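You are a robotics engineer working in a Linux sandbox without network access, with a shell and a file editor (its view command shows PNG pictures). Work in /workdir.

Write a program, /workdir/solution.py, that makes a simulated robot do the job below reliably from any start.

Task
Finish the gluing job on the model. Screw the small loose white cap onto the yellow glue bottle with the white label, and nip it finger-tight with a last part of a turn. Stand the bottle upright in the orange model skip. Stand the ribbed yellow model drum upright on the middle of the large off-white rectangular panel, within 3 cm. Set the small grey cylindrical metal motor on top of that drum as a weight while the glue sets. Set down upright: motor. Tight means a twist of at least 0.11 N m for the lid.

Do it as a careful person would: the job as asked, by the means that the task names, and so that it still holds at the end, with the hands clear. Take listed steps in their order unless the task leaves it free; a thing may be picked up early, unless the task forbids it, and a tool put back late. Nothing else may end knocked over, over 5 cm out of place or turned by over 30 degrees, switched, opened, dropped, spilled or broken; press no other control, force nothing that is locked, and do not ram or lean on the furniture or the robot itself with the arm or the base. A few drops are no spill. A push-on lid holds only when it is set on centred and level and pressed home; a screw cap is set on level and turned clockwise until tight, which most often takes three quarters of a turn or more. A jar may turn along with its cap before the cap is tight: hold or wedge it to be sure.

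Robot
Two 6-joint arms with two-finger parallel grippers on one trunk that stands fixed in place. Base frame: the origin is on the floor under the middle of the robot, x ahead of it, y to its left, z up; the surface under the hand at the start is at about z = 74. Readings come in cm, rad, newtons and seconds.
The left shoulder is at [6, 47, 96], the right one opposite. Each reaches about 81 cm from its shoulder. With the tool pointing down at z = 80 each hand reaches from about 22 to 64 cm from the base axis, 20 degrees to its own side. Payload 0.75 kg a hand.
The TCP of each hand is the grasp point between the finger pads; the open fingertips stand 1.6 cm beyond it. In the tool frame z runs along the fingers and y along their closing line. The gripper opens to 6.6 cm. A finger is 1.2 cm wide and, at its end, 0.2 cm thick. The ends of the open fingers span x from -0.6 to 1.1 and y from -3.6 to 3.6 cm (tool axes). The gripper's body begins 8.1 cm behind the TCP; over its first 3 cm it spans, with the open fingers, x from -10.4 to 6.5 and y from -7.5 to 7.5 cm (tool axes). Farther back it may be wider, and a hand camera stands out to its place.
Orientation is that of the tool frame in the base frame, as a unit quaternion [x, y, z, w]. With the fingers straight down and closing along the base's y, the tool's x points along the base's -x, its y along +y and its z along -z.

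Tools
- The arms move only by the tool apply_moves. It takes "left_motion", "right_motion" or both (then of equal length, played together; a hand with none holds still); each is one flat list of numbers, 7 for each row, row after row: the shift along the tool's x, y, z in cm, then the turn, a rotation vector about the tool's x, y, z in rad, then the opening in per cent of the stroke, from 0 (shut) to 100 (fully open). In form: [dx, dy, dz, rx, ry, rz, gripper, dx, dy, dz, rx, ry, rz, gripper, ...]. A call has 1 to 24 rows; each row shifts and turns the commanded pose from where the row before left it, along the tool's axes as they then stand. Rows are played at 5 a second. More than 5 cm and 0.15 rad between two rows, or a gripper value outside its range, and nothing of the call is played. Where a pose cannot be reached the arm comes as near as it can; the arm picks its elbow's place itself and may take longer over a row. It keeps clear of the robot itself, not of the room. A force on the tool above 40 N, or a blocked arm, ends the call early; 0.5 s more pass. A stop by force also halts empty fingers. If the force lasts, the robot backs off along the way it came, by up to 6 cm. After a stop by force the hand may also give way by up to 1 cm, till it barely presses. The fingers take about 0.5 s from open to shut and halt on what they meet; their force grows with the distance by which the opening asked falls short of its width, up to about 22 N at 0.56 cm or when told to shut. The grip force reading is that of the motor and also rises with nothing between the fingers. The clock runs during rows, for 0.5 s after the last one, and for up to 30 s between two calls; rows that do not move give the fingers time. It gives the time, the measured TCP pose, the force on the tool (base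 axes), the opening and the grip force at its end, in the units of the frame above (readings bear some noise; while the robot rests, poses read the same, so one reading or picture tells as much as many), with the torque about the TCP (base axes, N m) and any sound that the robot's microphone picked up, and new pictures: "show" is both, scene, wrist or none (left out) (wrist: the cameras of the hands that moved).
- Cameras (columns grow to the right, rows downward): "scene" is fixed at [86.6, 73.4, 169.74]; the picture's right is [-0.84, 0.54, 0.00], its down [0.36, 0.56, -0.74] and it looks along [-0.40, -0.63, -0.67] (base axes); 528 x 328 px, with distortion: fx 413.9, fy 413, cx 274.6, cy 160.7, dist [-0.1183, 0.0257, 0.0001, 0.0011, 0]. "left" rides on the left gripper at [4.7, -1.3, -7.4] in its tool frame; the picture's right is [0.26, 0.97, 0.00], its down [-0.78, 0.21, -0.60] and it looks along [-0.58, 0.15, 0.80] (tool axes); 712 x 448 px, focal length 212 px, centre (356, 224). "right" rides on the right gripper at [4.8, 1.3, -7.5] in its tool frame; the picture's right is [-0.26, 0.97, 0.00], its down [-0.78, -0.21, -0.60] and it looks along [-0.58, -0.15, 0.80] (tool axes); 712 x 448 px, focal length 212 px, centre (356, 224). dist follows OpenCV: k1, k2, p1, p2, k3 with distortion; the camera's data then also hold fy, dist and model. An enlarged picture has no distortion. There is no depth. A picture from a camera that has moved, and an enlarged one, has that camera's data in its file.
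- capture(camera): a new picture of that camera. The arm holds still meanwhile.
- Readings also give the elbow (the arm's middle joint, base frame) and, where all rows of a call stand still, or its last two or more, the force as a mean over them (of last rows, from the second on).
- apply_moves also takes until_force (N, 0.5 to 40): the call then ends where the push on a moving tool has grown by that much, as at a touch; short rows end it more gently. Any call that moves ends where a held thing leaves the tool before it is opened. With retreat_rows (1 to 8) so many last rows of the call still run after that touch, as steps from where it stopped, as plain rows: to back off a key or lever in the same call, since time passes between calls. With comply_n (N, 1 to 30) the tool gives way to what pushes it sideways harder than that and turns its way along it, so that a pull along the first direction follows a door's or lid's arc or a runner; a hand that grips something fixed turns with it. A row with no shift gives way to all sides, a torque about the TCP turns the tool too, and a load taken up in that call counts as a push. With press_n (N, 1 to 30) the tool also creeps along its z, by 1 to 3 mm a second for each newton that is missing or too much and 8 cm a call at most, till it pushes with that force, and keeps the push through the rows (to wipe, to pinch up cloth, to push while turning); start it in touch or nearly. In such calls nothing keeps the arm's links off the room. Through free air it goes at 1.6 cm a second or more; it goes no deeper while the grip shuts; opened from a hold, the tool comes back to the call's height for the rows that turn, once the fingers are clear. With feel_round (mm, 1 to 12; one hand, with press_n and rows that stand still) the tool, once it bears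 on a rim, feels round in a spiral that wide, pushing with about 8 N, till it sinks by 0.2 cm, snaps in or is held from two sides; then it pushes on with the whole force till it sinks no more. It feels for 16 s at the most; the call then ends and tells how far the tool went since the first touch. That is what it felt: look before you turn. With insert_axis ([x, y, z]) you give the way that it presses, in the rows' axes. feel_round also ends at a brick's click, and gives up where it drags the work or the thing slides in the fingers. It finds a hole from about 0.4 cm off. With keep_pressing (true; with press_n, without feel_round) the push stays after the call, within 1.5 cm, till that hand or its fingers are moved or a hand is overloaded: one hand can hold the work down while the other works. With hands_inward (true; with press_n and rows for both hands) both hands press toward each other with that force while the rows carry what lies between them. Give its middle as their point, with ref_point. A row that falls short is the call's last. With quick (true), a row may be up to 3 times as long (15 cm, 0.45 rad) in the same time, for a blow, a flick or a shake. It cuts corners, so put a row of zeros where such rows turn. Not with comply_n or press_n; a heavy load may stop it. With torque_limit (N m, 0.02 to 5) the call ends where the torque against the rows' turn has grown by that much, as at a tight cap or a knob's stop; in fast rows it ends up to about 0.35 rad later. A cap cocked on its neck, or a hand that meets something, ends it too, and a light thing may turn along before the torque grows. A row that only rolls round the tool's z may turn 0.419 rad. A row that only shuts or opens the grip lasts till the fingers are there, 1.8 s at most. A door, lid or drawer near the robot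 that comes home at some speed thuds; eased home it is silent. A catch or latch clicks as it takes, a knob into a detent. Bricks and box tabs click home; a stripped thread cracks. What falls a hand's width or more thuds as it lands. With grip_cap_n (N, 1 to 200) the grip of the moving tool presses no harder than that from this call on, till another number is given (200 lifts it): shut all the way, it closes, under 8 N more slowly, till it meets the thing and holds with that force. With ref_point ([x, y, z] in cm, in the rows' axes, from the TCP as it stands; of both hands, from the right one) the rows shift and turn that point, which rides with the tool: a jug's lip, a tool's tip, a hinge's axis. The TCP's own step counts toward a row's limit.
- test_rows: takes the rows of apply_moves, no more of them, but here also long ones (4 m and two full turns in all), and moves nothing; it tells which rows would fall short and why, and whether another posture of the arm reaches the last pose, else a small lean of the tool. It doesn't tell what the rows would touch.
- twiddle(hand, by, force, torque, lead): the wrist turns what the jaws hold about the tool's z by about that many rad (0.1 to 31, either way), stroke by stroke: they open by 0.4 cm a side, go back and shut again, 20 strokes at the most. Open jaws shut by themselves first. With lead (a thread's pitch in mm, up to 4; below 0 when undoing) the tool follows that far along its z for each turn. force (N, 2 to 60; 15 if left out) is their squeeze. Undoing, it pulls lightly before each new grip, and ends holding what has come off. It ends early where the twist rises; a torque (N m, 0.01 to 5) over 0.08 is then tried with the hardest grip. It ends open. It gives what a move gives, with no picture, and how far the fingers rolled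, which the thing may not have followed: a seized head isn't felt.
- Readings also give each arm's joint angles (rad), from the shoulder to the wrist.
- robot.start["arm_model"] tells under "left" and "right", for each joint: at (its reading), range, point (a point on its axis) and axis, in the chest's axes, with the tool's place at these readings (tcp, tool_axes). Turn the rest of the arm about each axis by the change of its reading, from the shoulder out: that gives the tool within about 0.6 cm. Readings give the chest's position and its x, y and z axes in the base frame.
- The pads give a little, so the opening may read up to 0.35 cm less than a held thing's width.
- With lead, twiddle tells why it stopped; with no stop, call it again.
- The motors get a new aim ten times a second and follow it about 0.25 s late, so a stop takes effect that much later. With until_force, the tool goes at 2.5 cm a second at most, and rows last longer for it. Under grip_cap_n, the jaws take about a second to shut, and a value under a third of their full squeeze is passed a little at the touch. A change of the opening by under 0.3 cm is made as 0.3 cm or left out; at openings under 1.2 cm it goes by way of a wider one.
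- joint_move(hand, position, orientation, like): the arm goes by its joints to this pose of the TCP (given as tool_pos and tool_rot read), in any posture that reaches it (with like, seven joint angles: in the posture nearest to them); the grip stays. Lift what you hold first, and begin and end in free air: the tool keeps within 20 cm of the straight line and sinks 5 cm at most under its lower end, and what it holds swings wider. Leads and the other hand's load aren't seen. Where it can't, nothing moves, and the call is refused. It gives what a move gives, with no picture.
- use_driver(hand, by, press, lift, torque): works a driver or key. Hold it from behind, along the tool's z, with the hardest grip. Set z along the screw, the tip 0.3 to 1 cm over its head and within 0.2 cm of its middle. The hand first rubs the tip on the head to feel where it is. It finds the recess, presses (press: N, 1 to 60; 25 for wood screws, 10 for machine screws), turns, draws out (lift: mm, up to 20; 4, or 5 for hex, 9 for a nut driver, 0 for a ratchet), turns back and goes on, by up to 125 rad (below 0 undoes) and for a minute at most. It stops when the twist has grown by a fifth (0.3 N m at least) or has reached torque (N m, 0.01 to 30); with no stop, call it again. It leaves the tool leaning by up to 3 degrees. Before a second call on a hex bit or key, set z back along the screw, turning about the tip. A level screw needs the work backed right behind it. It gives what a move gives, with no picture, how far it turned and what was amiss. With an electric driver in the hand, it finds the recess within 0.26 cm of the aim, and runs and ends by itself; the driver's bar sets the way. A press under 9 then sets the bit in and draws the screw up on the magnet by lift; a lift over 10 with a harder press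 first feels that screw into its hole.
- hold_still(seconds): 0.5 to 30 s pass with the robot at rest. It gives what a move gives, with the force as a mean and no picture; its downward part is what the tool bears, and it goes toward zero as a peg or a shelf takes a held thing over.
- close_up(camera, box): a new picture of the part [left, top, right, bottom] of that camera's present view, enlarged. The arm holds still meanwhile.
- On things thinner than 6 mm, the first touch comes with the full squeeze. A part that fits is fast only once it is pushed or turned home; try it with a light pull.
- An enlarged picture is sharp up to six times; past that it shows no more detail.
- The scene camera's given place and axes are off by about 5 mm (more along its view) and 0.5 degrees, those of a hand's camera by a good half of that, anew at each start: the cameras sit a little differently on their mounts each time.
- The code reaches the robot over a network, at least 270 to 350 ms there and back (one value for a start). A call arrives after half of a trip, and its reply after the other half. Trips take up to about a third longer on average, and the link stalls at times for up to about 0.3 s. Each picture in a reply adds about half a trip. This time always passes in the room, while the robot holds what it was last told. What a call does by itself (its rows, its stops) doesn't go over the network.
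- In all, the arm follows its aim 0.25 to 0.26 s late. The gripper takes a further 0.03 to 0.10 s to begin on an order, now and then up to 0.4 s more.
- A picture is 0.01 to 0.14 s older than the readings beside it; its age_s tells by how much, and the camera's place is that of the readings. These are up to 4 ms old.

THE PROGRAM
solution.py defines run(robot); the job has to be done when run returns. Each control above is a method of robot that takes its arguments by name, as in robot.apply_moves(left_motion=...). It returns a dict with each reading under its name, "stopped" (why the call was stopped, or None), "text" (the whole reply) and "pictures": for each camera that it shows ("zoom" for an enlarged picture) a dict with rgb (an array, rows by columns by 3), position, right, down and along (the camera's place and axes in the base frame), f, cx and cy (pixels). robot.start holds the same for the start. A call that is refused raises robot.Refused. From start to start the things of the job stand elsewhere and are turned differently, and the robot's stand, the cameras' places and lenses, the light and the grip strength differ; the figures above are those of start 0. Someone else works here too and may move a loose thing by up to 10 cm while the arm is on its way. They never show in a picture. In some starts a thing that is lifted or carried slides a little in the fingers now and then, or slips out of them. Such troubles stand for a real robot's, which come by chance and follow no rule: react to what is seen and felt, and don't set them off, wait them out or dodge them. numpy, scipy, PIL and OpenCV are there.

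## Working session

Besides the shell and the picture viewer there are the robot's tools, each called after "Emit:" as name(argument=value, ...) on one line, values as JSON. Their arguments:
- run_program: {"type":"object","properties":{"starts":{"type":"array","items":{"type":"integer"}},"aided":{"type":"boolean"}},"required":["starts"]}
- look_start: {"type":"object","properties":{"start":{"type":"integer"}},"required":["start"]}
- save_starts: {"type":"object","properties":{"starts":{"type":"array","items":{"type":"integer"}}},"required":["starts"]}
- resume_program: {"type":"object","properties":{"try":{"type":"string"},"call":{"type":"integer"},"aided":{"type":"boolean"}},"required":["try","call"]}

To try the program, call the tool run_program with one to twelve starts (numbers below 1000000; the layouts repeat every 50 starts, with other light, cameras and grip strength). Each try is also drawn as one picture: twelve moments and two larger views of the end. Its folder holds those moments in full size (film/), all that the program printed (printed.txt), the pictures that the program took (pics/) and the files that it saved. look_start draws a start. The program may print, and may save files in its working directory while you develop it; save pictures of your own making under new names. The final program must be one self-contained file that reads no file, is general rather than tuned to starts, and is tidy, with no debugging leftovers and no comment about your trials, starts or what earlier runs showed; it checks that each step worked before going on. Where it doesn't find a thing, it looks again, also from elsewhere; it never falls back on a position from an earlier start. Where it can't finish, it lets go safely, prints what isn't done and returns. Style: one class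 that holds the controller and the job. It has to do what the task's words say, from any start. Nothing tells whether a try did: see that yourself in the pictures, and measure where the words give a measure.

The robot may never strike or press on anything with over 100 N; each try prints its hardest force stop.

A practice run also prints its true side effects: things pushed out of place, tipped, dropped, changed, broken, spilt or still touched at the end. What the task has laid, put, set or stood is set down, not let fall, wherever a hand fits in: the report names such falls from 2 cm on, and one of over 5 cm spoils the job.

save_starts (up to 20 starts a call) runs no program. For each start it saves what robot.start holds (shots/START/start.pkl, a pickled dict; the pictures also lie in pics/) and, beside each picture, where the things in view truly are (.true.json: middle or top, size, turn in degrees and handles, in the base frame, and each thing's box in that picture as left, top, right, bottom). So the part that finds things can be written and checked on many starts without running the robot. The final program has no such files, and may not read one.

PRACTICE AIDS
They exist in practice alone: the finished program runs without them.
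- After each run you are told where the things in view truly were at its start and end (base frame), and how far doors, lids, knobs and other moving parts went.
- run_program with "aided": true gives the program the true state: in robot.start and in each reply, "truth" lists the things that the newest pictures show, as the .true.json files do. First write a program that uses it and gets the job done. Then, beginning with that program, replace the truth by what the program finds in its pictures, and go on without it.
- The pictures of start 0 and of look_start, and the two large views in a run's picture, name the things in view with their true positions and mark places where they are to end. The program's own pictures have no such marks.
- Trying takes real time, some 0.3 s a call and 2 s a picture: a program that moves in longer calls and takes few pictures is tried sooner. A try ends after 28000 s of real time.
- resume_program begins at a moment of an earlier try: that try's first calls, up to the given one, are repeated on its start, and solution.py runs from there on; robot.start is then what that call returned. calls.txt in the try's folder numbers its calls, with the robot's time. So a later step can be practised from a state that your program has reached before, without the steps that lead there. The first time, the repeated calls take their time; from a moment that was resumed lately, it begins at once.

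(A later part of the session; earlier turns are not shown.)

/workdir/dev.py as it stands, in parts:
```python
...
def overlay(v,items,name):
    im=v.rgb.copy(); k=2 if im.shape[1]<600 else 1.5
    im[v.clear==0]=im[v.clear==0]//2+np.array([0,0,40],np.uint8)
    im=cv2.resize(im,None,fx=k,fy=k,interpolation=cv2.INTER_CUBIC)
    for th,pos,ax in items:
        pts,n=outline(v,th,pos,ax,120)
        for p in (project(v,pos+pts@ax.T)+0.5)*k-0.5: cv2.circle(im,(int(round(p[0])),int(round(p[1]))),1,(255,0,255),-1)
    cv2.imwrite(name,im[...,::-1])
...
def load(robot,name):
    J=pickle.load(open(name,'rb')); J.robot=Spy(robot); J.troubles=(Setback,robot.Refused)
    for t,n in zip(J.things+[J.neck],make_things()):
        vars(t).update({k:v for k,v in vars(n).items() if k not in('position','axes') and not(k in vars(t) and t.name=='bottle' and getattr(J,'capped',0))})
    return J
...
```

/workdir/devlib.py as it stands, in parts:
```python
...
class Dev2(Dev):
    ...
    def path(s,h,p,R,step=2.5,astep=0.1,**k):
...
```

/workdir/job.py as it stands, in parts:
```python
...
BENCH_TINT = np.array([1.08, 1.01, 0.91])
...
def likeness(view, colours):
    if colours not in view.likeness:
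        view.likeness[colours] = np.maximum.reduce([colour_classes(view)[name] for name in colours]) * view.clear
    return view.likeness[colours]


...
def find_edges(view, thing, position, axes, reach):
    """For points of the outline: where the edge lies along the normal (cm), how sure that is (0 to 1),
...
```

Emit:
run_program(starts=[156,167,170,171,172,173,174,175,176,177], aided=true)

```text
start 156: the program ran to its end; ended at 539 s after 303 calls; force stops 0; side effects: none; picture: runs/072_start156/film.png
truly, at the start (base frame, cm): glue bottle middle [47.5, -5.7, 78.9], turned -99.0 degrees; model skip middle [58.0, -19.5, 76.3], turned 0.0 degrees; yellow model drum middle [32.1, -10.7, 77.1], turned 85.0 degrees; spare floor panel middle [35.2, 15.8, 74.4], turned -59.0 degrees; drive motor middle [40.4, -10.4, 76.8], turned -52.0 degrees; lid middle [49.0, 2.0, 74.8], turned -90.0 degrees; stray screw middle [53.0, 15.5, 74.2], turned -35.0 degrees; model timber middle [63.5, -33.8, 74.7], turned -85.0 degrees; model timber middle [66.0, -27.5, 74.7], turned -104.0 degrees; spare wheel middle [57.0, -44.5, 75.1], turned -90.0 degrees; model timber middle [65.0, -36.0, 74.7], turned -86.0 degrees; cup of nuts middle [70.5, -18.5, 77.0], turned -90.0 degrees; yellow duster middle [67.3, -4.4, 74.0], its own corners [[57.3, 6.0, 74.1], [56.7, -13.8, 74.1], [76.6, -14.4, 74.2], [77.2, 5.3, 74.1]], 100% lying open; paint brush middle [66.4, 9.1, 74.5], turned 5.0 degrees
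truly, at the end (base frame, cm): glue bottle middle [58.0, -19.1, 79.3], turned -115.0 degrees; model skip middle [58.0, -19.5, 76.3], turned 0.0 degrees; yellow model drum middle [35.8, 15.8, 77.9], turned 134.0 degrees; spare floor panel middle [35.2, 15.8, 74.4], turned -59.0 degrees; drive motor middle [35.7, 15.7, 83.9], turned -17.0 degrees; near cab door middle [27.5, -74.5, 89.9], turned to 0.0 degrees (shut 0.0, open 80.0); stray screw middle [51.4, 34.3, 74.2], turned -111.0 degrees; spare wheel middle [57.0, -44.5, 75.1], turned -90.0 degrees; stray screw middle [53.2, -25.7, 74.2], turned -106.0 degrees; far cab door middle [44.9, -74.5, 89.9], turned to 0.0 degrees (shut 0.0, open 80.0); loading ramp middle [57.0, 47.7, 74.6], turned -90.0 degrees; lid middle [58.0, -19.1, 83.7], turned -116.0 degrees; truck front wheels middle [36.2, -76.5, 78.3], turned to -0.0 degrees (shut 0.0, open 360.0); green battery middle [58.0, -55.0, 75.0], turned -86.0 degrees; model truck middle [36.2, -95.7, 88.5], turned -90.0 degrees
truly, parts that move: near cab door turns from 0 (shut) to 80 (open) degrees: 0 at the start, 0 to 0 on the way, 0 at the end; far cab door turns from 0 (shut) to 80 (open) degrees: 0 at the start, 0 to 0 on the way, 0 at the end; truck front wheels turns from 0 (shut) to 360 (open) degrees: -0 at the start, -0 to -0 on the way, -0 at the end
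bottle r l10 c0.7 [47. -6.]>[36. -4.] | cap r l28 c2.5 [49.  2.]>[ 46. -18.] | set_cap_on@103 | tighten@142 cap-283 bottle-1 T0.48 | bottle r l10 c0.9 [36. -4.]>[ 59. -20.] | drum l l28 c2.1 [ 32. -11.]>[35. 16.] | !! pick_up @184: the motor has been moved | take_stock@206 | drum l l28 c2.1 [ 32. -11.]>[35. 16.] | motor r l0 c0.0 [ 35. -18.]>[30.  0.] | motor l l0 c0.0 [30.  0.]>[35. 17.] | take_stock@303
open: []

start 167: the program ran to its end; ended at 663 s after 357 calls; force stops 0; side effects: none; picture: runs/072_start167/film.png
truly, at the start (base frame, cm): glue bottle middle [45.9, -2.5, 78.9], turned 87.0 degrees; model skip middle [63.0, -24.5, 76.3], turned 0.0 degrees; yellow model drum middle [41.8, -19.2, 77.1], turned 127.0 degrees; spare floor panel middle [41.6, 14.3, 74.4], turned -25.0 degrees; drive motor middle [33.4, -13.3, 76.8], turned 163.0 degrees; lid middle [54.0, -3.0, 74.8], turned -90.0 degrees
truly, at the end (base frame, cm): glue bottle middle [63.1, -24.4, 79.3], turned 69.0 degrees; model skip middle [63.0, -24.5, 76.3], turned 0.0 degrees; yellow model drum middle [42.1, 14.0, 77.9], turned 168.0 degrees; spare floor panel middle [41.6, 14.3, 74.4], turned -25.0 degrees; drive motor middle [33.4, -13.3, 76.8], turned 163.0 degrees; near cab door middle [32.5, -79.5, 89.9], turned to 0.0 degrees (shut 0.0, open 80.0); stray screw middle [56.4, 29.3, 74.2], turned -111.0 degrees; lid middle [63.1, -24.4, 83.7], turned -83.0 degrees
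truly, parts that move: near cab door turns from 0 (shut) to 80 (open) degrees: 0 at the start, 0 to 0 on the way, 0 at the end
bottle r l10 c1.0 [45. -2.]>[40. -4.] | cap r l28 c2.7 [54. -3.]>[ 48. -12.] | set_cap_on@97 | tighten@134 cap-343 bottle1 T0.47 | bottle r l20 c1.1 [40. -4.]>[ 63. -24.] | drum r l10 c1.0 [ 41. -19.]>[36.  4.] | drum l l0 c0.0 [36.  4.]>[41. 15.] | motor l l35 c1.8 [ 33. -13.]>[42. 14.] | !! pick_up @219: the motor is not where it was | take_stock@241 | motor l l35 c1.8 [ 33. -13.]>[42. 14.] | !! pick_up @247: the motor is not where it was | take_stock@269 | motor l l35 c1.8 [ 33. -13.]>[42. 14.] | !! pick_up @274: the motor is not where it was | take_stock@296 | motor l l35 c1.8 [ 33. -13.]>[42. 14.] | !! pick_up @301: the motor is not where it was | take_stock@323 | motor l l35 c1.8 [ 33. -13.]>[42. 14.] | !! pick_up @328: the motor is not where it was | take_stock@350 | motor l l35 c1.8 [ 33. -13.]>[42. 14.] | !! pick_up @355: the motor is not where it was
open: ['stand the motor on the drum']

start 170: the program ran to its end; ended at 422 s after 238 calls; force stops 0; side effects: none; picture: runs/072_start170/film.png
truly, at the start (base frame, cm): glue bottle middle [31.0, -14.0, 78.9], turned -82.0 degrees; model skip middle [53.0, -24.5, 76.3], turned 0.0 degrees; yellow model drum middle [42.3, -17.2, 77.1], turned -128.0 degrees; spare floor panel middle [28.3, 12.4, 74.4], turned 11.0 degrees; drive motor middle [30.9, -5.6, 76.8], turned -28.0 degrees; lid middle [44.0, -3.0, 74.8], turned -90.0 degrees; paint brush middle [61.4, 4.1, 74.5], turned 5.0 degrees; yellow duster middle [62.3, -9.4, 74.0], its own corners [[52.3, 1.0, 74.1], [51.7, -18.8, 74.1], [71.6, -19.4, 74.2], [72.2, 0.3, 74.1]], 100% lying open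; paint stirrer middle [64.1, 8.4, 74.4], turned -10.0 degrees
truly, at the end (base frame, cm): glue bottle middle [52.8, -24.4, 79.3], turned -109.0 degrees; model skip middle [53.0, -24.5, 76.3], turned 0.0 degrees; yellow model drum middle [28.5, 12.7, 77.9], turned -84.0 degrees; spare floor panel middle [28.3, 12.4, 74.4], turned 11.0 degrees; drive motor middle [28.4, 12.7, 83.9], turned -20.0 degrees; lid middle [52.8, -24.4, 83.7], turned 171.0 degrees; stray screw middle [48.2, -30.7, 74.2], turned -106.0 degrees; loading ramp middle [52.0, 42.7, 74.6], turned -90.0 degrees; spare wheel middle [52.0, -49.5, 75.1], turned -90.0 degrees; near cab door middle [22.5, -79.5, 89.9], turned to 0.0 degrees (shut 0.0, open 80.0); model timber middle [58.5, -38.8, 74.7], turned -85.0 degrees; green battery middle [53.0, -60.0, 75.0], turned -86.0 degrees; far cab door middle [39.9, -79.5, 89.9], turned to 0.0 degrees (shut 0.0, open 80.0); model timber middle [60.0, -41.0, 74.7], turned -86.0 degrees
truly, parts that move: near cab door turns from 0 (shut) to 80 (open) degrees: 0 at the start, 0 to 0 on the way, 0 at the end; far cab door turns from 0 (shut) to 80 (open) degrees: 0 at the start, 0 to 0 on the way, 0 at the end
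bottle r l0 c0.2 [ 31. -14.]>[30.  2.] | cap r l10 c0.7 [44. -3.]>[40. -6.] | set_cap_on@95 | tighten@131 cap-339 bottle0 T0.56 | bottle r l0 c0.3 [30.  2.]>[ 53. -25.] | drum r l28 c1.7 [ 42. -17.]>[28. 12.] | motor l l10 c0.7 [31. -6.]>[28. 13.] | take_stock@238
open: []

start 171: the program ran to its end; ended at 550 s after 317 calls; force stops 0; side effects: none; picture: runs/072_start171/film.png
truly, at the start (base frame, cm): glue bottle middle [38.6, 6.2, 78.9], turned -170.0 degrees; model skip middle [45.5, -16.3, 76.3], turned 99.0 degrees; yellow model drum middle [26.2, -23.5, 77.1], turned -172.0 degrees; spare floor panel middle [32.5, 20.1, 74.4], turned -11.0 degrees; drive motor middle [27.8, -9.4, 76.8], turned -41.0 degrees; lid middle [44.0, 2.0, 74.8], turned -90.0 degrees; paint brush middle [61.4, 9.1, 74.5], turned 5.0 degrees; yellow duster middle [62.3, -4.4, 74.0], its own corners [[52.3, 6.0, 74.1], [51.7, -13.8, 74.1], [71.6, -14.4, 74.2], [72.2, 5.3, 74.1]], 100% lying open; paint stirrer middle [64.1, 13.4, 74.4], turned -10.0 degrees
truly, at the end (base frame, cm): glue bottle middle [45.7, -16.5, 79.3], turned 148.0 degrees; model skip middle [45.5, -16.3, 76.3], turned 99.0 degrees; yellow model drum middle [32.6, 19.8, 77.9], turned -125.0 degrees; spare floor panel middle [32.5, 20.1, 74.4], turned -11.0 degrees; drive motor middle [32.6, 19.9, 83.9], turned -3.0 degrees; stray screw middle [46.4, 34.3, 74.2], turned -111.0 degrees; lid middle [45.7, -16.5, 83.7], turned 87.0 degrees; near cab door middle [22.5, -74.5, 89.9], turned to 0.0 degrees (shut 0.0, open 80.0); spare wheel middle [52.0, -44.5, 75.1], turned -90.0 degrees; loading ramp middle [52.0, 47.7, 74.6], turned -90.0 degrees; far cab door middle [39.9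, -74.5, 89.9], turned to 0.0 degrees (shut 0.0, open 80.0); green battery middle [53.0, -55.0, 75.0], turned -86.0 degrees; stray screw middle [48.0, 15.5, 74.2], turned -35.0 degrees; model timber middle [58.5, -33.8, 74.7], turned -85.0 degrees; truck front wheels middle [31.2, -76.5, 78.3], turned to -0.0 degrees (shut 0.0, open 360.0); model truck middle [31.2, -95.7, 88.5], turned -90.0 degrees
truly, parts that move: near cab door turns from 0 (shut) to 80 (open) degrees: 0 at the start, 0 to 0 on the way, 0 at the end; far cab door turns from 0 (shut) to 80 (open) degrees: 0 at the start, 0 to 0 on the way, 0 at the end; truck front wheels turns from 0 (shut) to 360 (open) degrees: -0 at the start, -0 to -0 on the way, -0 at the end; drill switch turns from 0 (shut) to 24 (open) degrees: -0 at the start, -0 to -0 on the way, -0 at the end
bottle l l0 c0.0 [39.  6.]>[46. 12.] | cap l l10 c1.4 [44.  1.]>[52. 22.] | set_cap_on@103 | tighten@139 cap-269 bottle-8 T0.47 | bottle l l0 c0.0 [46. 12.]>[32.  0.] | bottle r l0 c0.0 [32. -0.]>[ 46. -17.] | drum r l0 c0.0 [ 27. -24.]>[28. -2.] | !! pick_up @201: the drum has been moved | take_stock@222 | drum r l-12 c0.8 [ 24. -32.]>[28. -2.] | drum l l0 c0.0 [28. -2.]>[33. 19.] | motor l l20 c1.2 [ 28. -10.]>[33. 19.] | take_stock@317
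open: []

start 172: the program ran to its end; ended at 630 s after 374 calls; force stops 0; side effects: none; picture: runs/072_start172/film.png
truly, at the start (base frame, cm): glue bottle middle [46.9, -5.3, 78.9], turned 14.0 degrees; model skip middle [58.0, -19.5, 76.3], turned 0.0 degrees; yellow model drum middle [30.3, -15.0, 77.1], turned -72.0 degrees; spare floor panel middle [41.0, 22.4, 74.4], turned 66.0 degrees; drive motor middle [39.7, -5.5, 76.8], turned -29.0 degrees; lid middle [49.0, 2.0, 74.8], turned -90.0 degrees; stray screw middle [53.2, -25.7, 74.2], turned -106.0 degrees; paint brush middle [66.4, 9.1, 74.5], turned 5.0 degrees; paint stirrer middle [69.1, 13.4, 74.4], turned -10.0 degrees
truly, at the end (base frame, cm): glue bottle middle [58.2, -19.5, 79.3], turned -17.0 degrees; model skip middle [58.0, -19.5, 76.3], turned 0.0 degrees; yellow model drum middle [39.1, 31.8, 77.9], turned -18.0 degrees; spare floor panel middle [39.0, 31.8, 74.4], turned 66.0 degrees; drive motor middle [39.3, 31.9, 83.9], turned 1.0 degrees; near cab door middle [27.5, -74.5, 89.9], turned to 0.0 degrees (shut 0.0, open 80.0); far cab door middle [44.9, -74.5, 89.9], turned to 0.0 degrees (shut 0.0, open 80.0); spare wheel middle [57.0, -44.5, 75.1], turned -90.0 degrees; stray screw middle [53.2, -25.7, 74.2], turned -106.0 degrees; loading ramp middle [57.0, 47.7, 74.6], turned -90.0 degrees; lid middle [58.2, -19.5, 83.7], turned 112.0 degrees; truck front wheels middle [36.2, -76.5, 78.3], turned to -0.0 degrees (shut 0.0, open 360.0); green battery middle [58.0, -55.0, 75.0], turned -86.0 degrees; model truck middle [36.2, -95.7, 88.5], turned -90.0 degrees
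truly, parts that move: near cab door turns from 0 (shut) to 80 (open) degrees: 0 at the start, 0 to 0 on the way, 0 at the end; far cab door turns from 0 (shut) to 80 (open) degrees: 0 at the start, 0 to 0 on the way, 0 at the end; truck front wheels turns from 0 (shut) to 360 (open) degrees: -0 at the start, -0 to -0 on the way, -0 at the end; drill switch turns from 0 (shut) to 24 (open) degrees: -0 at the start, -0 to -0 on the way, -0 at the end
bottle r l28 c1.8 [46. -5.]>[34. 12.] | cap l l20 c1.2 [48.  2.]>[48. 14.] | !! carry @94: the panel has been moved | take_stock@133 | set_cap_on@166 | tighten@199 cap-272 bottle-10 T0.51 | bottle r l35 c1.9 [34. 12.]>[ 57. -19.] | !! carry @223: the bottle has slid in the fingers | take_stock@249 | bottle r l35 c2.6 [45.  9.]>[ 57. -19.] | drum r l0 c0.0 [ 30. -15.]>[30.  0.] | drum l l0 c0.0 [30.  0.]>[39. 32.] | motor l l20 c1.2 [39. -5.]>[39. 32.] | take_stock@374
open: []

start 173: the program ran to its end; ended at 447 s after 253 calls; force stops 0; side effects: none; picture: runs/072_start173/film.png
truly, at the start (base frame, cm): glue bottle middle [40.7, 3.4, 78.9], turned 85.0 degrees; model skip middle [63.0, -14.5, 76.3], turned 0.0 degrees; yellow model drum middle [44.0, -23.2, 77.1], turned -37.0 degrees; spare floor panel middle [45.6, 25.3, 74.4], turned 88.0 degrees; drive motor middle [32.4, 4.0, 76.8], turned -179.0 degrees; lid middle [54.0, 7.0, 74.8], turned -90.0 degrees; stray screw middle [58.0, 20.5, 74.2], turned -35.0 degrees; spare wheel middle [62.0, -39.5, 75.1], turned -90.0 degrees; model timber middle [68.5, -28.8, 74.7], turned -85.0 degrees; model timber middle [71.0, -22.5, 74.7], turned -104.0 degrees; model timber middle [70.0, -31.0, 74.7], turned -86.0 degrees; cup of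 nuts middle [75.5, -13.5, 77.0], turned -90.0 degrees; green battery middle [63.0, -50.0, 75.0], turned -86.0 degrees; model pallet middle [72.5, -40.5, 74.5], turned -99.0 degrees
truly, at the end (base frame, cm): glue bottle middle [63.3, -14.3, 79.3], turned 59.0 degrees; model skip middle [63.0, -14.5, 76.3], turned 0.0 degrees; yellow model drum middle [45.7, 25.1, 77.9], turned 13.0 degrees; spare floor panel middle [45.6, 25.3, 74.4], turned 88.0 degrees; drive motor middle [46.2, 25.0, 83.9], turned -150.0 degrees; near cab door middle [32.5, -69.5, 89.9], turned to 0.0 degrees (shut 0.0, open 80.0); far cab door middle [49.9, -69.5, 89.9], turned to 0.0 degrees (shut 0.0, open 80.0); truck front wheels middle [41.2, -71.5, 78.3], turned to -0.0 degrees (shut 0.0, open 360.0); model truck middle [41.2, -90.7, 88.5], turned -90.0 degrees; stray screw middle [59.1, -33.1, 74.2], turned 20.0 degrees
truly, parts that move: near cab door turns from 0 (shut) to 80 (open) degrees: 0 at the start, 0 to 0 on the way, 0 at the end; far cab door turns from 0 (shut) to 80 (open) degrees: 0 at the start, 0 to 0 on the way, 0 at the end; truck front wheels turns from 0 (shut) to 360 (open) degrees: -0 at the start, -0 to -0 on the way, -0 at the end
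cap l l20 c1.9 [54.  7.]>[36. 14.] | set_cap_on@83 | tighten@121 cap-338 bottle-1 T0.50 | bottle r l35 c1.8 [40.  3.]>[ 63. -15.] | drum r l0 c0.0 [ 44. -23.]>[38. -4.] | drum l l20 c1.1 [38. -4.]>[45. 25.] | motor l l0 c0.0 [32.  4.]>[46. 25.] | take_stock@253
open: []

start 174: the program ran to its end; ended at 490 s after 286 calls; force stops 0; side effects: none; picture: runs/072_start174/film.png
truly, at the start (base frame, cm): glue bottle middle [30.6, -12.8, 78.9], turned 72.0 degrees; model skip middle [46.5, -17.0, 76.3], turned -100.0 degrees; yellow model drum middle [32.8, -27.0, 77.1], turned 55.0 degrees; spare floor panel middle [37.6, 24.5, 74.4], turned -162.0 degrees; drive motor middle [24.2, -8.1, 76.8], turned -166.0 degrees; lid middle [44.0, 2.0, 74.8], turned -90.0 degrees; stray screw middle [49.1, -38.1, 74.2], turned 20.0 degrees; spare wheel middle [52.0, -44.5, 75.1], turned -90.0 degrees; model timber middle [58.5, -33.8, 74.7], turned -85.0 degrees; paint brush middle [61.4, 9.1, 74.5], turned 5.0 degrees; model timber middle [60.0, -36.0, 74.7], turned -86.0 degrees; model timber middle [61.0, -27.5, 74.7], turned -104.0 degrees; yellow duster middle [62.3, -4.4, 74.0], its own corners [[52.3, 6.0, 74.1], [51.7, -13.8, 74.1], [71.6, -14.4, 74.2], [72.2, 5.3, 74.1]], 100% lying open; green battery middle [53.0, -55.0, 75.0], turned -86.0 degrees; paint stirrer middle [64.1, 13.4, 74.4], turned -10.0 degrees; model pallet middle [62.5, -45.5, 74.5], turned -99.0 degrees
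truly, at the end (base frame, cm): glue bottle middle [46.8, -17.3, 79.3], turned 53.0 degrees; model skip middle [46.5, -17.0, 76.3], turned -100.0 degrees; yellow model drum middle [37.7, 24.4, 77.9], turned 105.0 degrees; spare floor panel middle [37.6, 24.5, 74.4], turned -162.0 degrees; drive motor middle [37.7, 24.3, 83.9], turned -69.0 degrees; lid middle [46.8, -17.3, 83.7], turned -128.0 degrees; near cab door middle [22.5, -74.5, 89.9], turned to 0.0 degrees (shut 0.0, open 80.0); spare wheel middle [52.0, -44.5, 75.1], turned -90.0 degrees; loading ramp middle [52.0, 47.7, 74.6], turned -90.0 degrees; far cab door middle [39.9, -74.5, 89.9], turned to 0.0 degrees (shut 0.0, open 80.0); green battery middle [53.0, -55.0, 75.0], turned -86.0 degrees; model timber middle [58.5, -33.8, 74.7], turned -85.0 degrees; stray screw middle [48.0, 15.5, 74.2], turned -35.0 degrees; truck front wheels middle [31.2, -76.5, 78.3], turned to -0.0 degrees (shut 0.0, open 360.0); model timber middle [60.0, -36.0, 74.7], turned -86.0 degrees; model truck middle [31.2, -95.7, 88.5], turned -90.0 degrees
truly, parts that move: far cab door turns from 0 (shut) to 80 (open) degrees: 0 at the start, 0 to 0 on the way, 0 at the end; near cab door turns from 0 (shut) to 80 (open) degrees: 0 at the start, 0 to 0 on the way, 0 at the end; truck front wheels turns from 0 (shut) to 360 (open) degrees: -0 at the start, -0 to -0 on the way, -0 at the end
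bottle r l0 c0.0 [ 29. -13.]>[30. -4.] | cap r l20 c1.2 [43.  2.]>[ 34. -14.] | set_cap_on@101 | tighten@148 cap-271 bottle0 T0.23 | bottle r l0 c0.0 [30. -4.]>[ 45. -17.] | drum r l0 c0.0 [ 31. -27.]>[30.  0.] | drum l l0 c0.0 [30.  0.]>[37. 25.] | motor l l28 c2.6 [23. -8.]>[37. 25.] | take_stock@286
open: []

start 175: the program ran to its end; ended at 581 s after 337 calls; force stops 0; side effects: none; picture: runs/072_start175/film.png
truly, at the start (base frame, cm): glue bottle middle [47.5, -4.1, 78.9], turned 136.0 degrees; model skip middle [63.0, -19.5, 76.3], turned 0.0 degrees; yellow model drum middle [39.7, -9.8, 77.1], turned 130.0 degrees; spare floor panel middle [46.3, 17.9, 74.4], turned -53.0 degrees; drive motor middle [35.5, -0.5, 76.8], turned -56.0 degrees; lid middle [54.0, 2.0, 74.8], turned -90.0 degrees
truly, at the end (base frame, cm): glue bottle middle [63.4, -19.4, 79.3], turned 102.0 degrees; model skip middle [63.0, -19.5, 76.3], turned 0.0 degrees; yellow model drum middle [46.5, 17.8, 77.9], turned 147.0 degrees; spare floor panel middle [46.3, 17.9, 74.4], turned -53.0 degrees; drive motor middle [46.5, 17.7, 83.9], turned -25.0 degrees; near cab door middle [32.5, -74.5, 89.9], turned to 0.0 degrees (shut 0.0, open 80.0); stray screw middle [59.1, -38.1, 74.2], turned 20.0 degrees; far cab door middle [49.9, -74.5, 89.9], turned to 0.0 degrees (shut 0.0, open 80.0)
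truly, parts that move: near cab door turns from 0 (shut) to 80 (open) degrees: 0 at the start, 0 to 0 on the way, 0 at the end; far cab door turns from 0 (shut) to 80 (open) degrees: 0 at the start, 0 to 0 on the way, 0 at the end
drum r l0 c0.0 [ 40. -10.]>[ 36. -24.] | motor r l0 c0.3 [35. -1.]>[ 44. -28.] | !! pick_up @48: the motor has been moved | take_stock@69 | bottle r l28 c1.5 [47. -4.]>[36. 10.] | cap l l35 c2.8 [54.  2.]>[38. 28.] | set_cap_on@161 | tighten@201 cap-270 bottle-12 T0.44 | bottle r l28 c1.6 [36. 11.]>[ 63. -20.] | drum r l10 c0.8 [ 36. -24.]>[44. -2.] | drum l l20 c1.1 [44. -2.]>[46. 18.] | motor l l28 c1.5 [36. -9.]>[46. 18.] | take_stock@337
open: []

start 176: the program ran to its end; ended at 473 s after 270 calls; force stops 0; side effects: none; picture: runs/072_start176/film.png
truly, at the start (base frame, cm): glue bottle middle [45.8, -9.2, 78.9], turned 0.0 degrees; model skip middle [63.0, -24.5, 76.3], turned 0.0 degrees; yellow model drum middle [39.1, -30.6, 77.1], turned -164.0 degrees; spare floor panel middle [50.0, 15.6, 74.4], turned 75.0 degrees; drive motor middle [37.4, 4.8, 76.8], turned -140.0 degrees; lid middle [54.0, -3.0, 74.8], turned -90.0 degrees
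truly, at the end (base frame, cm): glue bottle middle [63.1, -24.4, 79.3], turned -22.0 degrees; model skip middle [63.0, -24.5, 76.3], turned 0.0 degrees; yellow model drum middle [50.1, 15.5, 77.9], turned -112.0 degrees; spare floor panel middle [50.0, 15.6, 74.4], turned 75.0 degrees; drive motor middle [50.1, 15.4, 83.9], turned -122.0 degrees; near cab door middle [32.5, -79.5, 89.9], turned to 0.0 degrees (shut 0.0, open 80.0); stray screw middle [56.4, 29.3, 74.2], turned -111.0 degrees; stray screw middle [58.2, -30.7, 74.2], turned -106.0 degrees; lid middle [63.1, -24.4, 83.7], turned -95.0 degrees
truly, parts that move: near cab door turns from 0 (shut) to 80 (open) degrees: 0 at the start, 0 to 0 on the way, 0 at the end
bottle r l0 c0.3 [45. -9.]>[ 38. -12.] | cap r l28 c2.1 [54. -3.]>[ 48. -18.] | set_cap_on@107 | tighten@141 cap-283 bottle0 T0.41 | bottle r l20 c1.1 [ 38. -12.]>[ 63. -25.] | drum r l0 c0.0 [ 39. -31.]>[36. -4.] | drum l l10 c0.8 [36. -4.]>[50. 16.] | motor l l0 c0.0 [37.  5.]>[50. 16.] | take_stock@270
open: []

start 177: the program ran to its end; ended at 638 s after 368 calls; force stops 0; side effects: none; picture: runs/072_start177/film.png
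truly, at the start (base frame, cm): glue bottle middle [49.6, -7.3, 78.9], turned -58.0 degrees; model skip middle [63.0, -19.5, 76.3], turned 0.0 degrees; yellow model drum middle [52.1, -17.0, 77.1], turned 143.0 degrees; spare floor panel middle [45.5, 12.8, 74.4], turned 168.0 degrees; drive motor middle [42.5, -10.3, 76.8], turned 16.0 degrees; lid middle [54.0, 2.0, 74.8], turned -90.0 degrees; stray screw middle [58.0, 15.5, 74.2], turned -35.0 degrees; spare wheel middle [62.0, -44.5, 75.1], turned -90.0 degrees; model timber middle [68.5, -33.8, 74.7], turned -85.0 degrees; model timber middle [71.0, -27.5, 74.7], turned -104.0 degrees; model timber middle [70.0, -36.0, 74.7], turned -86.0 degrees; cup of nuts middle [75.5, -18.5, 77.0], turned -90.0 degrees
truly, at the end (base frame, cm): glue bottle middle [63.1, -19.4, 79.3], turned -88.0 degrees; model skip middle [63.0, -19.5, 76.3], turned 0.0 degrees; yellow model drum middle [45.6, 12.7, 77.9], turned -176.0 degrees; spare floor panel middle [45.5, 12.8, 74.4], turned 168.0 degrees; drive motor middle [45.6, 12.9, 83.9], turned 65.0 degrees; near cab door middle [32.5, -74.5, 89.9], turned to 0.0 degrees (shut 0.0, open 80.0); stray screw middle [59.1, -38.1, 74.2], turned 20.0 degrees; far cab door middle [49.9, -74.5, 89.9], turned to 0.0 degrees (shut 0.0, open 80.0)
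truly, parts that move: near cab door turns from 0 (shut) to 80 (open) degrees: 0 at the start, 0 to 0 on the way, 0 at the end; far cab door turns from 0 (shut) to 80 (open) degrees: 0 at the start, 0 to 0 on the way, 0 at the end
bottle r l10 c0.8 [50. -7.]>[38. -4.] | cap r l42 c3.2 [54.  2.]>[ 36. -16.] | set_cap_on@110 | tighten@144 cap-281 bottle1 T0.55 | bottle r l20 c1.7 [38. -4.]>[ 63. -19.] | drum r l10 c0.5 [ 52. -17.]>[36.  2.] | drum l l0 c0.0 [36.  2.]>[46. 13.] | motor l l35 c2.2 [ 43. -10.]>[46. 13.] | !! pick_up @234: the motor has been moved | take_stock@256 | motor r l0 c0.0 [ 42. -17.]>[36. -2.] | motor l l10 c0.5 [36. -2.]>[46. 13.] | !! carry @292: the motor has slid in the fingers | take_stock@325 | motor l l0 c0.2 [40.  4.]>[46. 13.] | take_stock@368
open: []
```

```bash
cd /workdir; ls runs/072_start167 | head -50; grep -n "pick_up @219" -B25 -A25 runs/072_start167/log.txt | cut -c1-220
```

```text
J022.pkl
J038.pkl
J060.pkl
J146.pkl
J169.pkl
J190.pkl
J213.pkl
J219.pkl
J241.pkl
J247.pkl
J269.pkl
J274.pkl
J296.pkl
J301.pkl
J323.pkl
J328.pkl
J350.pkl
calls.txt
film
film.png
last219.pkl
last247.pkl
last274.pkl
last301.pkl
last328.pkl
last355.pkl
log.txt
pics
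printed.txt
solution.py
153-    seen drum [35.91  4.04 74.  ] d [0.01 0.05] true [36.5, 3.8, 77.1]
154-  look 39 call 197 left [35.88  3.76 79.86] shift [-0.02  0.05  0.  ] 0.0deg
155-    seen drum [35.9   4.03 74.  ] d [-0.01 -0.01] true [36.5, 3.8, 77.1]
156-      truth 201 yellow model drum [36.4, 3.8, 77.2] > [36.4, 3.8, 79.2] tilt 0
157-  look 40 call 202 left [36.01  3.86 81.06] shift [ 0.   -0.    0.01] 0.1deg
158-    load drum [0.32 0.01 4.84] d [ 0.09  0.01 -0.24] tilt [0.04 0.11] z 76.22 true [76.1, 82.4] 0 score 0.98 w 4.11 all [0.99, 0.98]
159-== carry   panel call 202 t 375.2
160-      truth 203 yellow model drum [36.4, 3.8, 79.2] > [41.7, 14.2, 80.5] tilt 1
161-  look 41 call 204 left [41.32 14.43 82.42] shift [ 0.06  0.05 -0.02] 0.1deg
162-    load drum [0.28 0.01 4.85] d [-0.03  0.    0.01] tilt [-0.92 -0.55] z 77.56 true [77.3, 83.7] 1 score 0.97 w 4.03 all [0.96, 0.97]
163-    seen panel [41.56 14.45 74.  ] d [ 0.43 -0.18] true [41.6, 14.3, 74.4]
164-== set_down   call 204 t 379.3
165-      truth 206 yellow model drum [41.9, 14.1, 80.4] > [42.2, 14.1, 78.6] tilt 1
166-  look 42 call 207 left [41.91 14.33 80.42] shift [0.02 0.04 0.02] 0.1deg
167-    load drum [0.31 0.01 4.85] d [0.02 0.   0.  ] tilt [0.47 0.52] z 75.57 true [75.4, 81.7] 1 score 0.97 w 4.03 all [0.99, 0.97]
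168-  look 43 call 213 left [41.67 14.26 85.59] shift [-0.02 -0.04  0.02] 0.1deg
169-    seen drum [41.62 14.35 74.8 ] d [ 0.06 -0.04] true [42.1, 14.0, 77.9]
170-saved J213.pkl at call 213
171-== deliver motor call 213 t 390.8
172-== transfer motor   drum call 213 t 390.8
173-   motor l l35 c1.8 [ 33. -13.]>[42. 14.]
174-== pick_up motor  call 213 t 390.8
175-  look 44 call 217 left [ 32.61 -13.11  83.63] shift [-0.06 -0.21 -0.13] 0.1deg
176-    seen motor [ 32.94 -13.28  74.  ] d [ 0.06 -0.09] true [33.4, -13.3, 76.8]
177-  look 45 call 219 left [ 32.54 -13.08  79.02] shift [ 0.06  0.02 -0.12] 0.4deg
178:!! pick_up @219: the motor is not where it was
179-Traceback (most recent call last):
180-  File "/workdir/dev.py", line 101, in g
181-    try: r=f(self,*a,**k)
182-           ~^^^^^^^^^^^^^
183-  File "/workdir/job.py", line 1194, in pick_up
184-    self.reach_for(thing, grasp)
185-    ~~~~~~~~~~~~~~^^^^^^^^^^^^^^
186-  File "/workdir/job.py", line 1189, in reach_for
187-    self.watch(arm, thing)
188-    ~~~~~~~~~~^^^^^^^^^^^^
189-  File "/workdir/dev.py", line 67, in watch
190-    try: m=w0(self,arm,*needed)
191-           ~~^^^^^^^^^^^^^^^^^^
192-  File "/workdir/job.py", line 1128, in watch
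193-    raise Setback(f"the {thing.name} is not where it was")
194-job.Setback: the motor is not where it was
195-Setback: the motor is not where it was
196-saved J219.pkl at call 219
197-== take_stock  call 219 t 401.1
198-  look 46 call 223 left [ 27.22   9.38 101.07] shift [-0.06  0.22  0.21] 0.3deg
199-  look 47 call 225 left [ 36.14  24.04 102.4 ] shift [0.13 0.07 0.03] 0.1deg
200-  look 48 call 227 left [ 43.95  10.82 101.37] shift [ 0.06 -0.19 -0.02] 0.1deg
201-  look 49 call 230 right [ 27.05  -8.91 101.03] shift [-0.21 -0.01  0.07] 0.3deg
202-  look 50 call 232 right [ 35.68 -24.23 102.13] shift [-0.09 -0.23  0.02] 0.1deg
203-  look 51 call 234 right [ 44.16 -10.87 101.61] shift [0.12 0.16 0.02] 0.1deg
```

```bash
cd /workdir; grep -n "219\|217" runs/072_start167/calls.txt | head; ls runs/072_start167/pics | grep png | sed -n 48,62p; cat > t33.py <<'E'
import sys; sys.path.insert(0,'/workdir')
from dev import *
d='runs/072_start167/'
J=pickle.load(open(d+'J219.pkl','rb'))
L=pickle.load(open(d+'last219.pkl','rb'))
for a,f in L: print(a[1].name,a[2],f.position,f.score)
v=L[-1][0][0][0]
overlay(v,[(J.motor,J.motor.position,J.motor.axes)],'v/m167.png')
cv2.imwrite('v/m167raw.png',cv2.resize(v.rgb,None,fx=1.5,fy=1.5,interpolation=cv2.INTER_CUBIC)[...,::-1])
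cv2.imwrite('v/m167like.png',cv2.resize((likeness(v,J.motor.colours)*255).astype(np.uint8),None,fx=1.5,fy=1.5))
e=find_edges(v,J.motor,J.motor.position,J.motor.axes,0.12); print(e.fill,len(e.miss),e.sure.round(1))
E
python t33.py
```

```text
111:111 219.8 s apply_moves
217:217 398.7 s capture
219:219 401.5 s capture
210_right.png
212_right.png
215_right.png
217_right.png
222_right.png
228_left.png
230_left.png
235_left.png
237_left.png
240_left.png
247_left.png
251_left.png
253_left.png
258_left.png
260_left.png
bottle [ 63.04 -24.24  74.4 ] [ 63.04 -24.24  74.4 ] nan
motor [ 32.94 -13.28  74.  ] [ 32.9  -13.17  74.  ] 0.05011992265499633
motor [ 33. -13.  74.] [ 32.9  -13.17  74.  ] 0.04851792439014193
motor [ 39.75 -21.    74.  ] [ 39.64 -21.26  74.  ] 0.19487179045326228
motor [ 34.75 -14.5   74.  ] [ 34.58 -13.74  74.  ] 0.0030737038237366662
motor [ 41.75 -19.5   74.  ] [ 41.73 -20.19  74.  ] 0.2904463719370105
0.06048248590590655 70 [0.1 0.2 0.2 0.4 0.2 0.3 0.3 0.4 0.3 0.3 0.  0.6 0.3 0.2 0.  0.2 1.  0.8 0.7 0.9 0.7 0.8 0.7 0.5 0.1 0.6 0.6 0.7 0.7 0.8 1.  1.  0.5 0.1 0.1 0.3 0.3 0.6 0.8 0.9 1.  1.
 1.  0.8 0.6 0.4 0.2 0.1 0.  0.3 0.  0.1 0.5 1.  0.2 0.7 0.4 0.1 0.2 0.7 0.3 0.  0.2 0.4 0.7 0.8 0.8 0.8 0.8 0.5]
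```

View /workdir/v/m167.png

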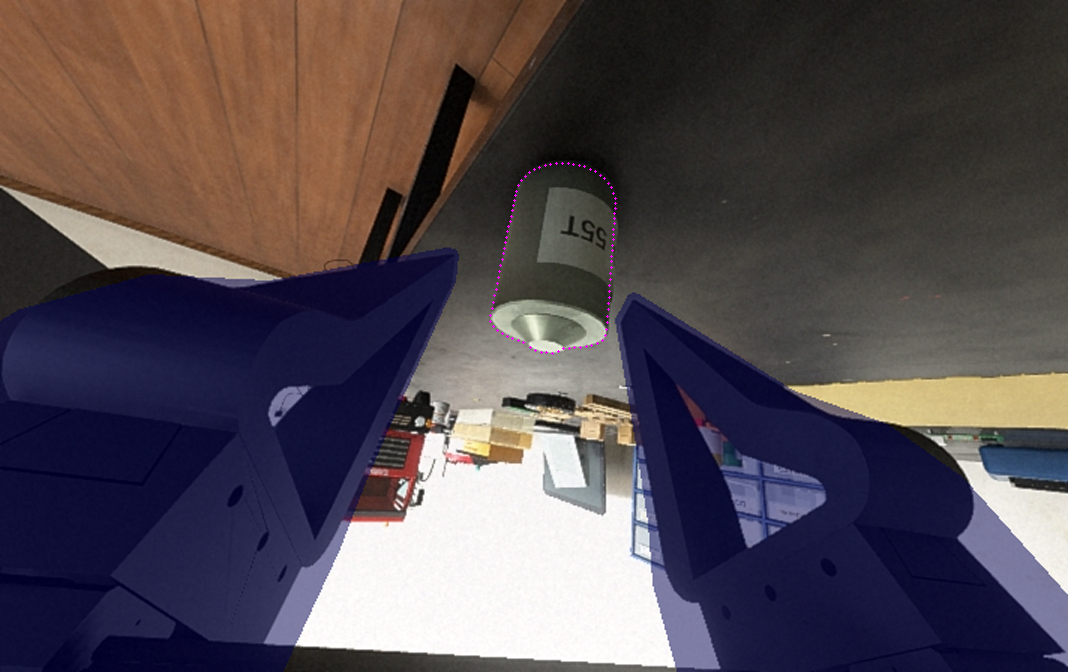

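View /workdir/v/m167like.png

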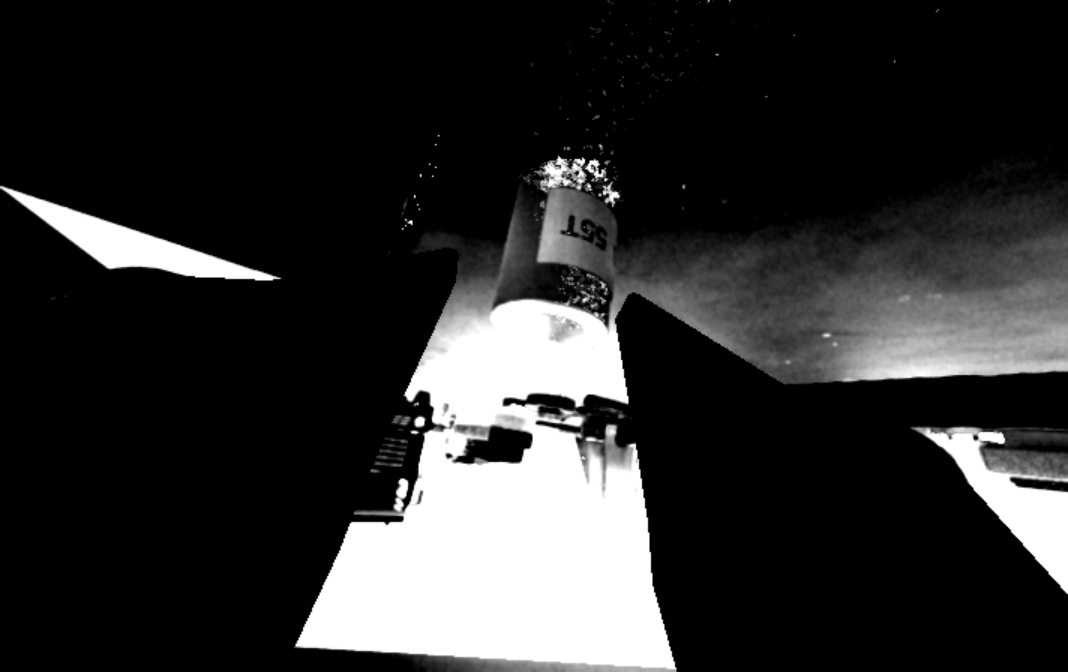

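```bash
cd /workdir; cat > t34.py <<'E'
import sys; sys.path.insert(0,'/workdir')
from dev import *
d='runs/072_start167/'
L=pickle.load(open(d+'last219.pkl','rb'))
v=L[-1][0][0][0]
rgb=cv2.GaussianBlur(v.rgb,(0,0),2).astype(float)
for n,(x,y) in dict(body1=(525,260),body2=(560,280),body3=(560,175),label=(570,245),top=(505,318),benchL=(470,290),benchR=(660,250),benchfar=(520,375),benchdark=(700,100)).items():
    c=rgb[int(y/1.5),int(x/1.5)]; print(n,c,(c/c.mean()).round(3))
r=cv2.GaussianBlur(v.rgb,(0,0),0.8).astype(np.float32)
few=r[::4,::4][v.clear[::4,::4]>0]
grey=few[(np.ptp(few,axis=1)<0.3*few.max(1)+4)&(few.max(1)<130)&(few.max(1)>20)]
b=np.median(grey,axis=0); print(b,b/b.mean(),b/b.mean()/BENCH_TINT)
import glob
from PIL import Image
for f in sorted(glob.glob(d+'pics/*_left.png'))[::3]:
    r=cv2.GaussianBlur(np.array(Image.open(f).convert('RGB')),(0,0),0.8).astype(np.float32)[:200]
    few=r[::4,::4].reshape(-1,3)
    grey=few[(np.ptp(few,axis=1)<0.3*few.max(1)+4)&(few.max(1)<130)&(few.max(1)>20)]
    b=np.median(grey,axis=0); print(f[-14:],b,b/b.mean()/BENCH_TINT)
E
python t34.py; cat colstat.py | head -40; ls data data2 | head -20; cat scores.py | head -60
```

```text
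body1 [69. 69. 59.] [1.05 1.05 0.9 ]
body2 [53. 54. 44.] [1.05 1.07 0.87]
body3 [35. 38. 32.] [1.   1.09 0.91]
label [90. 91. 83.] [1.02 1.03 0.94]
top [188. 194. 173.] [1.02 1.05 0.94]
benchL [82. 79. 74.] [1.05 1.01 0.94]
benchR [61. 59. 55.] [1.05 1.01 0.94]
benchfar [180. 176. 167.] [1.03 1.01 0.96]
benchdark [33. 32. 29.] [1.05 1.02 0.93]
[48. 47. 43.] [1.04 1.02 0.93] [0.97 1.01 1.03]
s/000_left.png [47. 44. 40.] [1.   1.   1.01]
s/010_left.png [50. 48. 42.] [0.99 1.02 0.99]
s/090_left.png [65. 63. 59.] [0.97 1.   1.04]
s/235_left.png [45. 43. 38.] [0.99 1.01 0.99]
s/247_left.png [46. 44. 39.] [0.99 1.01 1.  ]
s/258_left.png [53. 52. 49.] [0.96 1.   1.05]
s/281_left.png [46. 43. 39.] [1. 1. 1.]
s/290_left.png [54. 51. 47.] [0.99 1.   1.02]
s/313_left.png [39. 37. 34.] [0.98 1.   1.02]
s/321_left.png [50. 47. 42.] [1. 1. 1.]
s/346_left.png [58. 56. 53.] [0.96 1.   1.05]
s/368_left.png [45. 43. 38.] [0.99 1.01 0.99]
s/376_left.png [51. 48. 44.] [0.99 1.   1.01]
s/398_left.png [41. 39. 35.] [0.99 1.01 1.  ]
import pickle,json,numpy as np,cv2
from ortho import proj
np.set_printoptions(precision=2,suppress=True,linewidth=200)
def truth(s):
    T={}
    for c in ['scene','left','right']:
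        for t in json.load(open(f'shots/{s}/pics/000_{c}.true.json'))['things']: T.setdefault(t['name'],t)
    return T
if __name__=='__main__':
  tiles=[]
  for s in range(40):
    d=pickle.load(open(f'shots/{s}/start.pkl','rb')); c=d['pictures']['scene']; T=truth(s)
    g=np.array([[x,y,74] for x in range(32,52) for y in range(-30,30)],float); u=proj(c,g).round().astype(int); ok=(u>=0).all(1)&(u<[528,328]).all(1)
    b=np.median(c['rgb'][u[ok,1],u[ok,0]],0)
    row=[]
    for n in ['drive motor','lid','glue bottle','yellow model drum']:
        u=proj(c,np.array(T[n]['centre'])); row.append(cv2.getRectSubPix(c['rgb'][:,:,::-1].copy(),(32,48),tuple(map(float,u))))
    tiles.append(cv2.resize(np.hstack(row),None,fx=2.4,fy=2.4,interpolation=cv2.INTER_CUBIC))
    print(s,b,b/b.mean(),end=' | ' if s%3<2 else '\n')
  cv2.imwrite('v/m.png',np.vstack([np.hstack(tiles[i:i+5]) for i in range(0,40,5)]))
data:
0.pkl
1.pkl
10.pkl
100.pkl
101.pkl
102.pkl
103.pkl
104.pkl
105.pkl
106.pkl
107.pkl
108.pkl
109.pkl
11.pkl
110.pkl
111.pkl
112.pkl
113.pkl
114.pkl
"""true score and best false score of each thing in each first survey"""
from dataset import *
import sys
out=[]
for f in sorted(glob.glob('data/*.pkl'))[int(sys.argv[1])::2]:
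    s=os.path.basename(f)[:-4]
    try: J,V,T=get(s)
    except Exception as e: print(s,'err',repr(e)); continue
    row={'s':s}
    for t in J.things[:int(sys.argv[2])]:
        x=np.array(T[NAMES[t.name]]['centre'][:2])
        al=lambda p:(np.abs(p-WORK_MIDDLE)[...,:2]<SEARCH_AREA).all(-1)
        good,bad,rank=None,(0,None),None
        for i,(pl,yaw) in enumerate(likely_places(V,t,al,False)[:8]):
            f=J.fit_among_others(t,V,J.footing(t,pl),turn([0,0,yaw])); d=norm(f.position[:2]-x)
            if d<2.2 and (good is None or f.score>good.score): good,rank=f,i
            elif d>(2.2 if t.round else 9) and f.score>bad[0]:
                own=[o.name for o in J.things if o is not t and o.round and t.round and norm(f.position[:2]-T[NAMES[o.name]]['centre'][:2])<2.8]
                if not own: bad=(f.score,f.position[:2].round())
        row[t.name]=(good.score if good else 0,rank,bad,None if good is None else good.position[:2]-x,x)
        if good and good.score>0.5: t.position,t.axes=good.position,good.axes
    out.append(row)
pickle.dump(out,open('v/scores%s.pkl'%sys.argv[1],'wb'))
```

```bash
cd /workdir; grep -n "roll" runs/072_start174/log.txt | cut -c1-150; cat nips.py
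```

```text
81:    roll 1.20  T 0.06 [-67.  -1.] q6 2.90 grip 19.9 tip [0.04 0.07 8.97]
82:    roll 1.20  T 0.07 [-135.   -1.] q6 2.89 grip 20.4 tip [0.04 0.04 9.2 ]
83:    roll 1.20  T 0.06 [-204.    0.] q6 2.91 grip 20.4 tip [0.13 0.05 9.24]
85:    roll 1.20 stop T -0.2 [-263.    0.] q6 2.76 grip 20.0 tip [0.05 0.   9.25]
86:    roll 0.04  T 0.24 [-264.    0.] q6 1.72 grip 19.8 tip [-0.13 -0.11  8.91]
87:    roll 0.04  T 0.15 [-264.    0.] q6 1.76 grip 19.8 tip [-0.18 -0.06  8.89]
88:    roll 0.04  T 0.12 [-264.    0.] q6 1.80 grip 20.0 tip [-0.17 -0.07  8.87]
89:    roll 0.04  T 0.22 [-264.    0.] q6 1.83 grip 20.1 tip [-0.17 -0.08  8.85]
90:    roll 0.04  T 0.28 [-265.    0.] q6 1.86 grip 20.0 tip [-0.17 -0.09  8.83]
91:    roll 0.04  T 0.26 [-266.    0.] q6 1.89 grip 20.1 tip [-0.16 -0.1   8.8 ]
92:    roll 0.04  T 0.21 [-268.    0.] q6 1.93 grip 19.9 tip [-0.15 -0.1   8.79]
93:    roll 0.04  T 0.27 [-270.    0.] q6 1.97 grip 19.5 tip [-0.16 -0.1   8.78]
94:    roll 0.04  T 0.29 [-271.    0.] q6 2.00 grip 20.4 tip [-0.17 -0.1   8.77]
95:    roll 0.04  T 0.33 [-271.    0.] q6 2.04 grip 20.2 tip [-0.18 -0.1   8.78]
96:    roll 0.04  T 0.3 [-271.    0.] q6 2.06 grip 20.3 tip [-0.23 -0.08  8.79]
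97:    roll 0.04  T 0.27 [-271.    0.] q6 2.11 grip 19.9 tip [-0.27 -0.06  8.78]
98:    roll 0.04  T 0.3 [-271.    0.] q6 2.14 grip 19.9 tip [-0.29 -0.06  8.8 ]
99:    roll 0.04  T 0.23 [-271.    0.] q6 2.18 grip 19.8 tip [-0.29 -0.05  8.81]
import glob,re,sys
for f in sorted(glob.glob(sys.argv[1]+'/log.txt')):
    L=[l for l in open(f) if l.startswith('    roll ')]
    P=[(float(re.search(r'roll (\S+)',l)[1]),'stop' in l,float(re.search(r' T (\S+)',l)[1]),float(re.search(r'\[\s*(\S+?)\.',l)[1]),float(re.search(r'grip (\S+)',l)[1])) for l in L]
    if P: print(f[5:-8],'g%.0f'%P[-1][4],' '.join(('S' if s else 'F' if a>1 else '')+'%d@%d'%(100*t,-c) for a,s,t,c,g in P if g>10))
```

```bash
cd /workdir; cp -r src src_bak6; cat ed.py; grep -n "shown = {}" -B2 -A9 src/d_thing.py; grep -ln "def find(self" src/*; grep -ln "def work(self" src/*; grep -ln "def strain" src/*; grep -ln "def make_arm" src/*
```

```text
def sub(f,a,b):
    f='/workdir/src/'+f; s=open(f).read(); assert s.count(a)==1,(f,a,s.count(a)); open(f,'w').write(s.replace(a,b))
def between(f,a,b,new):
    f='/workdir/src/'+f; s=open(f).read(); assert s.count(a)==1,(f,a); i=s.index(a); j=s.index(b,i+1) if b else len(s); open(f,'w').write(s[:i]+new+s[j:])
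137-            weights = sure / noise ** 2 / (1 + (miss - slope @ change) ** 2 / (slack ** 2 + noise ** 2)) ** 2 / 8
138-            change = doubt @ np.linalg.solve((slope.T * weights) @ slope @ doubt + np.eye(6), slope.T @ (weights * miss))
139:    shown = {}
140-    for view, found in zip(views, edges):
141-        if len(found.miss) > (35 if thing.round else 20):
142-            part = np.mean(found.sure * (np.abs(found.miss) < 2.5 * slop + found.pixel)) * ramp(found.fill, 0.0, 0.45)
143-            shown[tuple(view.position)] = max(part, shown.get(tuple(view.position), 0))
144-    score = np.mean(sorted(shown.values())[len(shown) // 3:]) if shown else math.nan
145-    return SimpleNamespace(position=position + change[:3], axes=turn(change[3:]) @ axes, score=score)
146-
147-
148-def lies(axes):
src/g_ctrl.py
src/j_main.py
src/e_plan.py
src/b_arm.py
```

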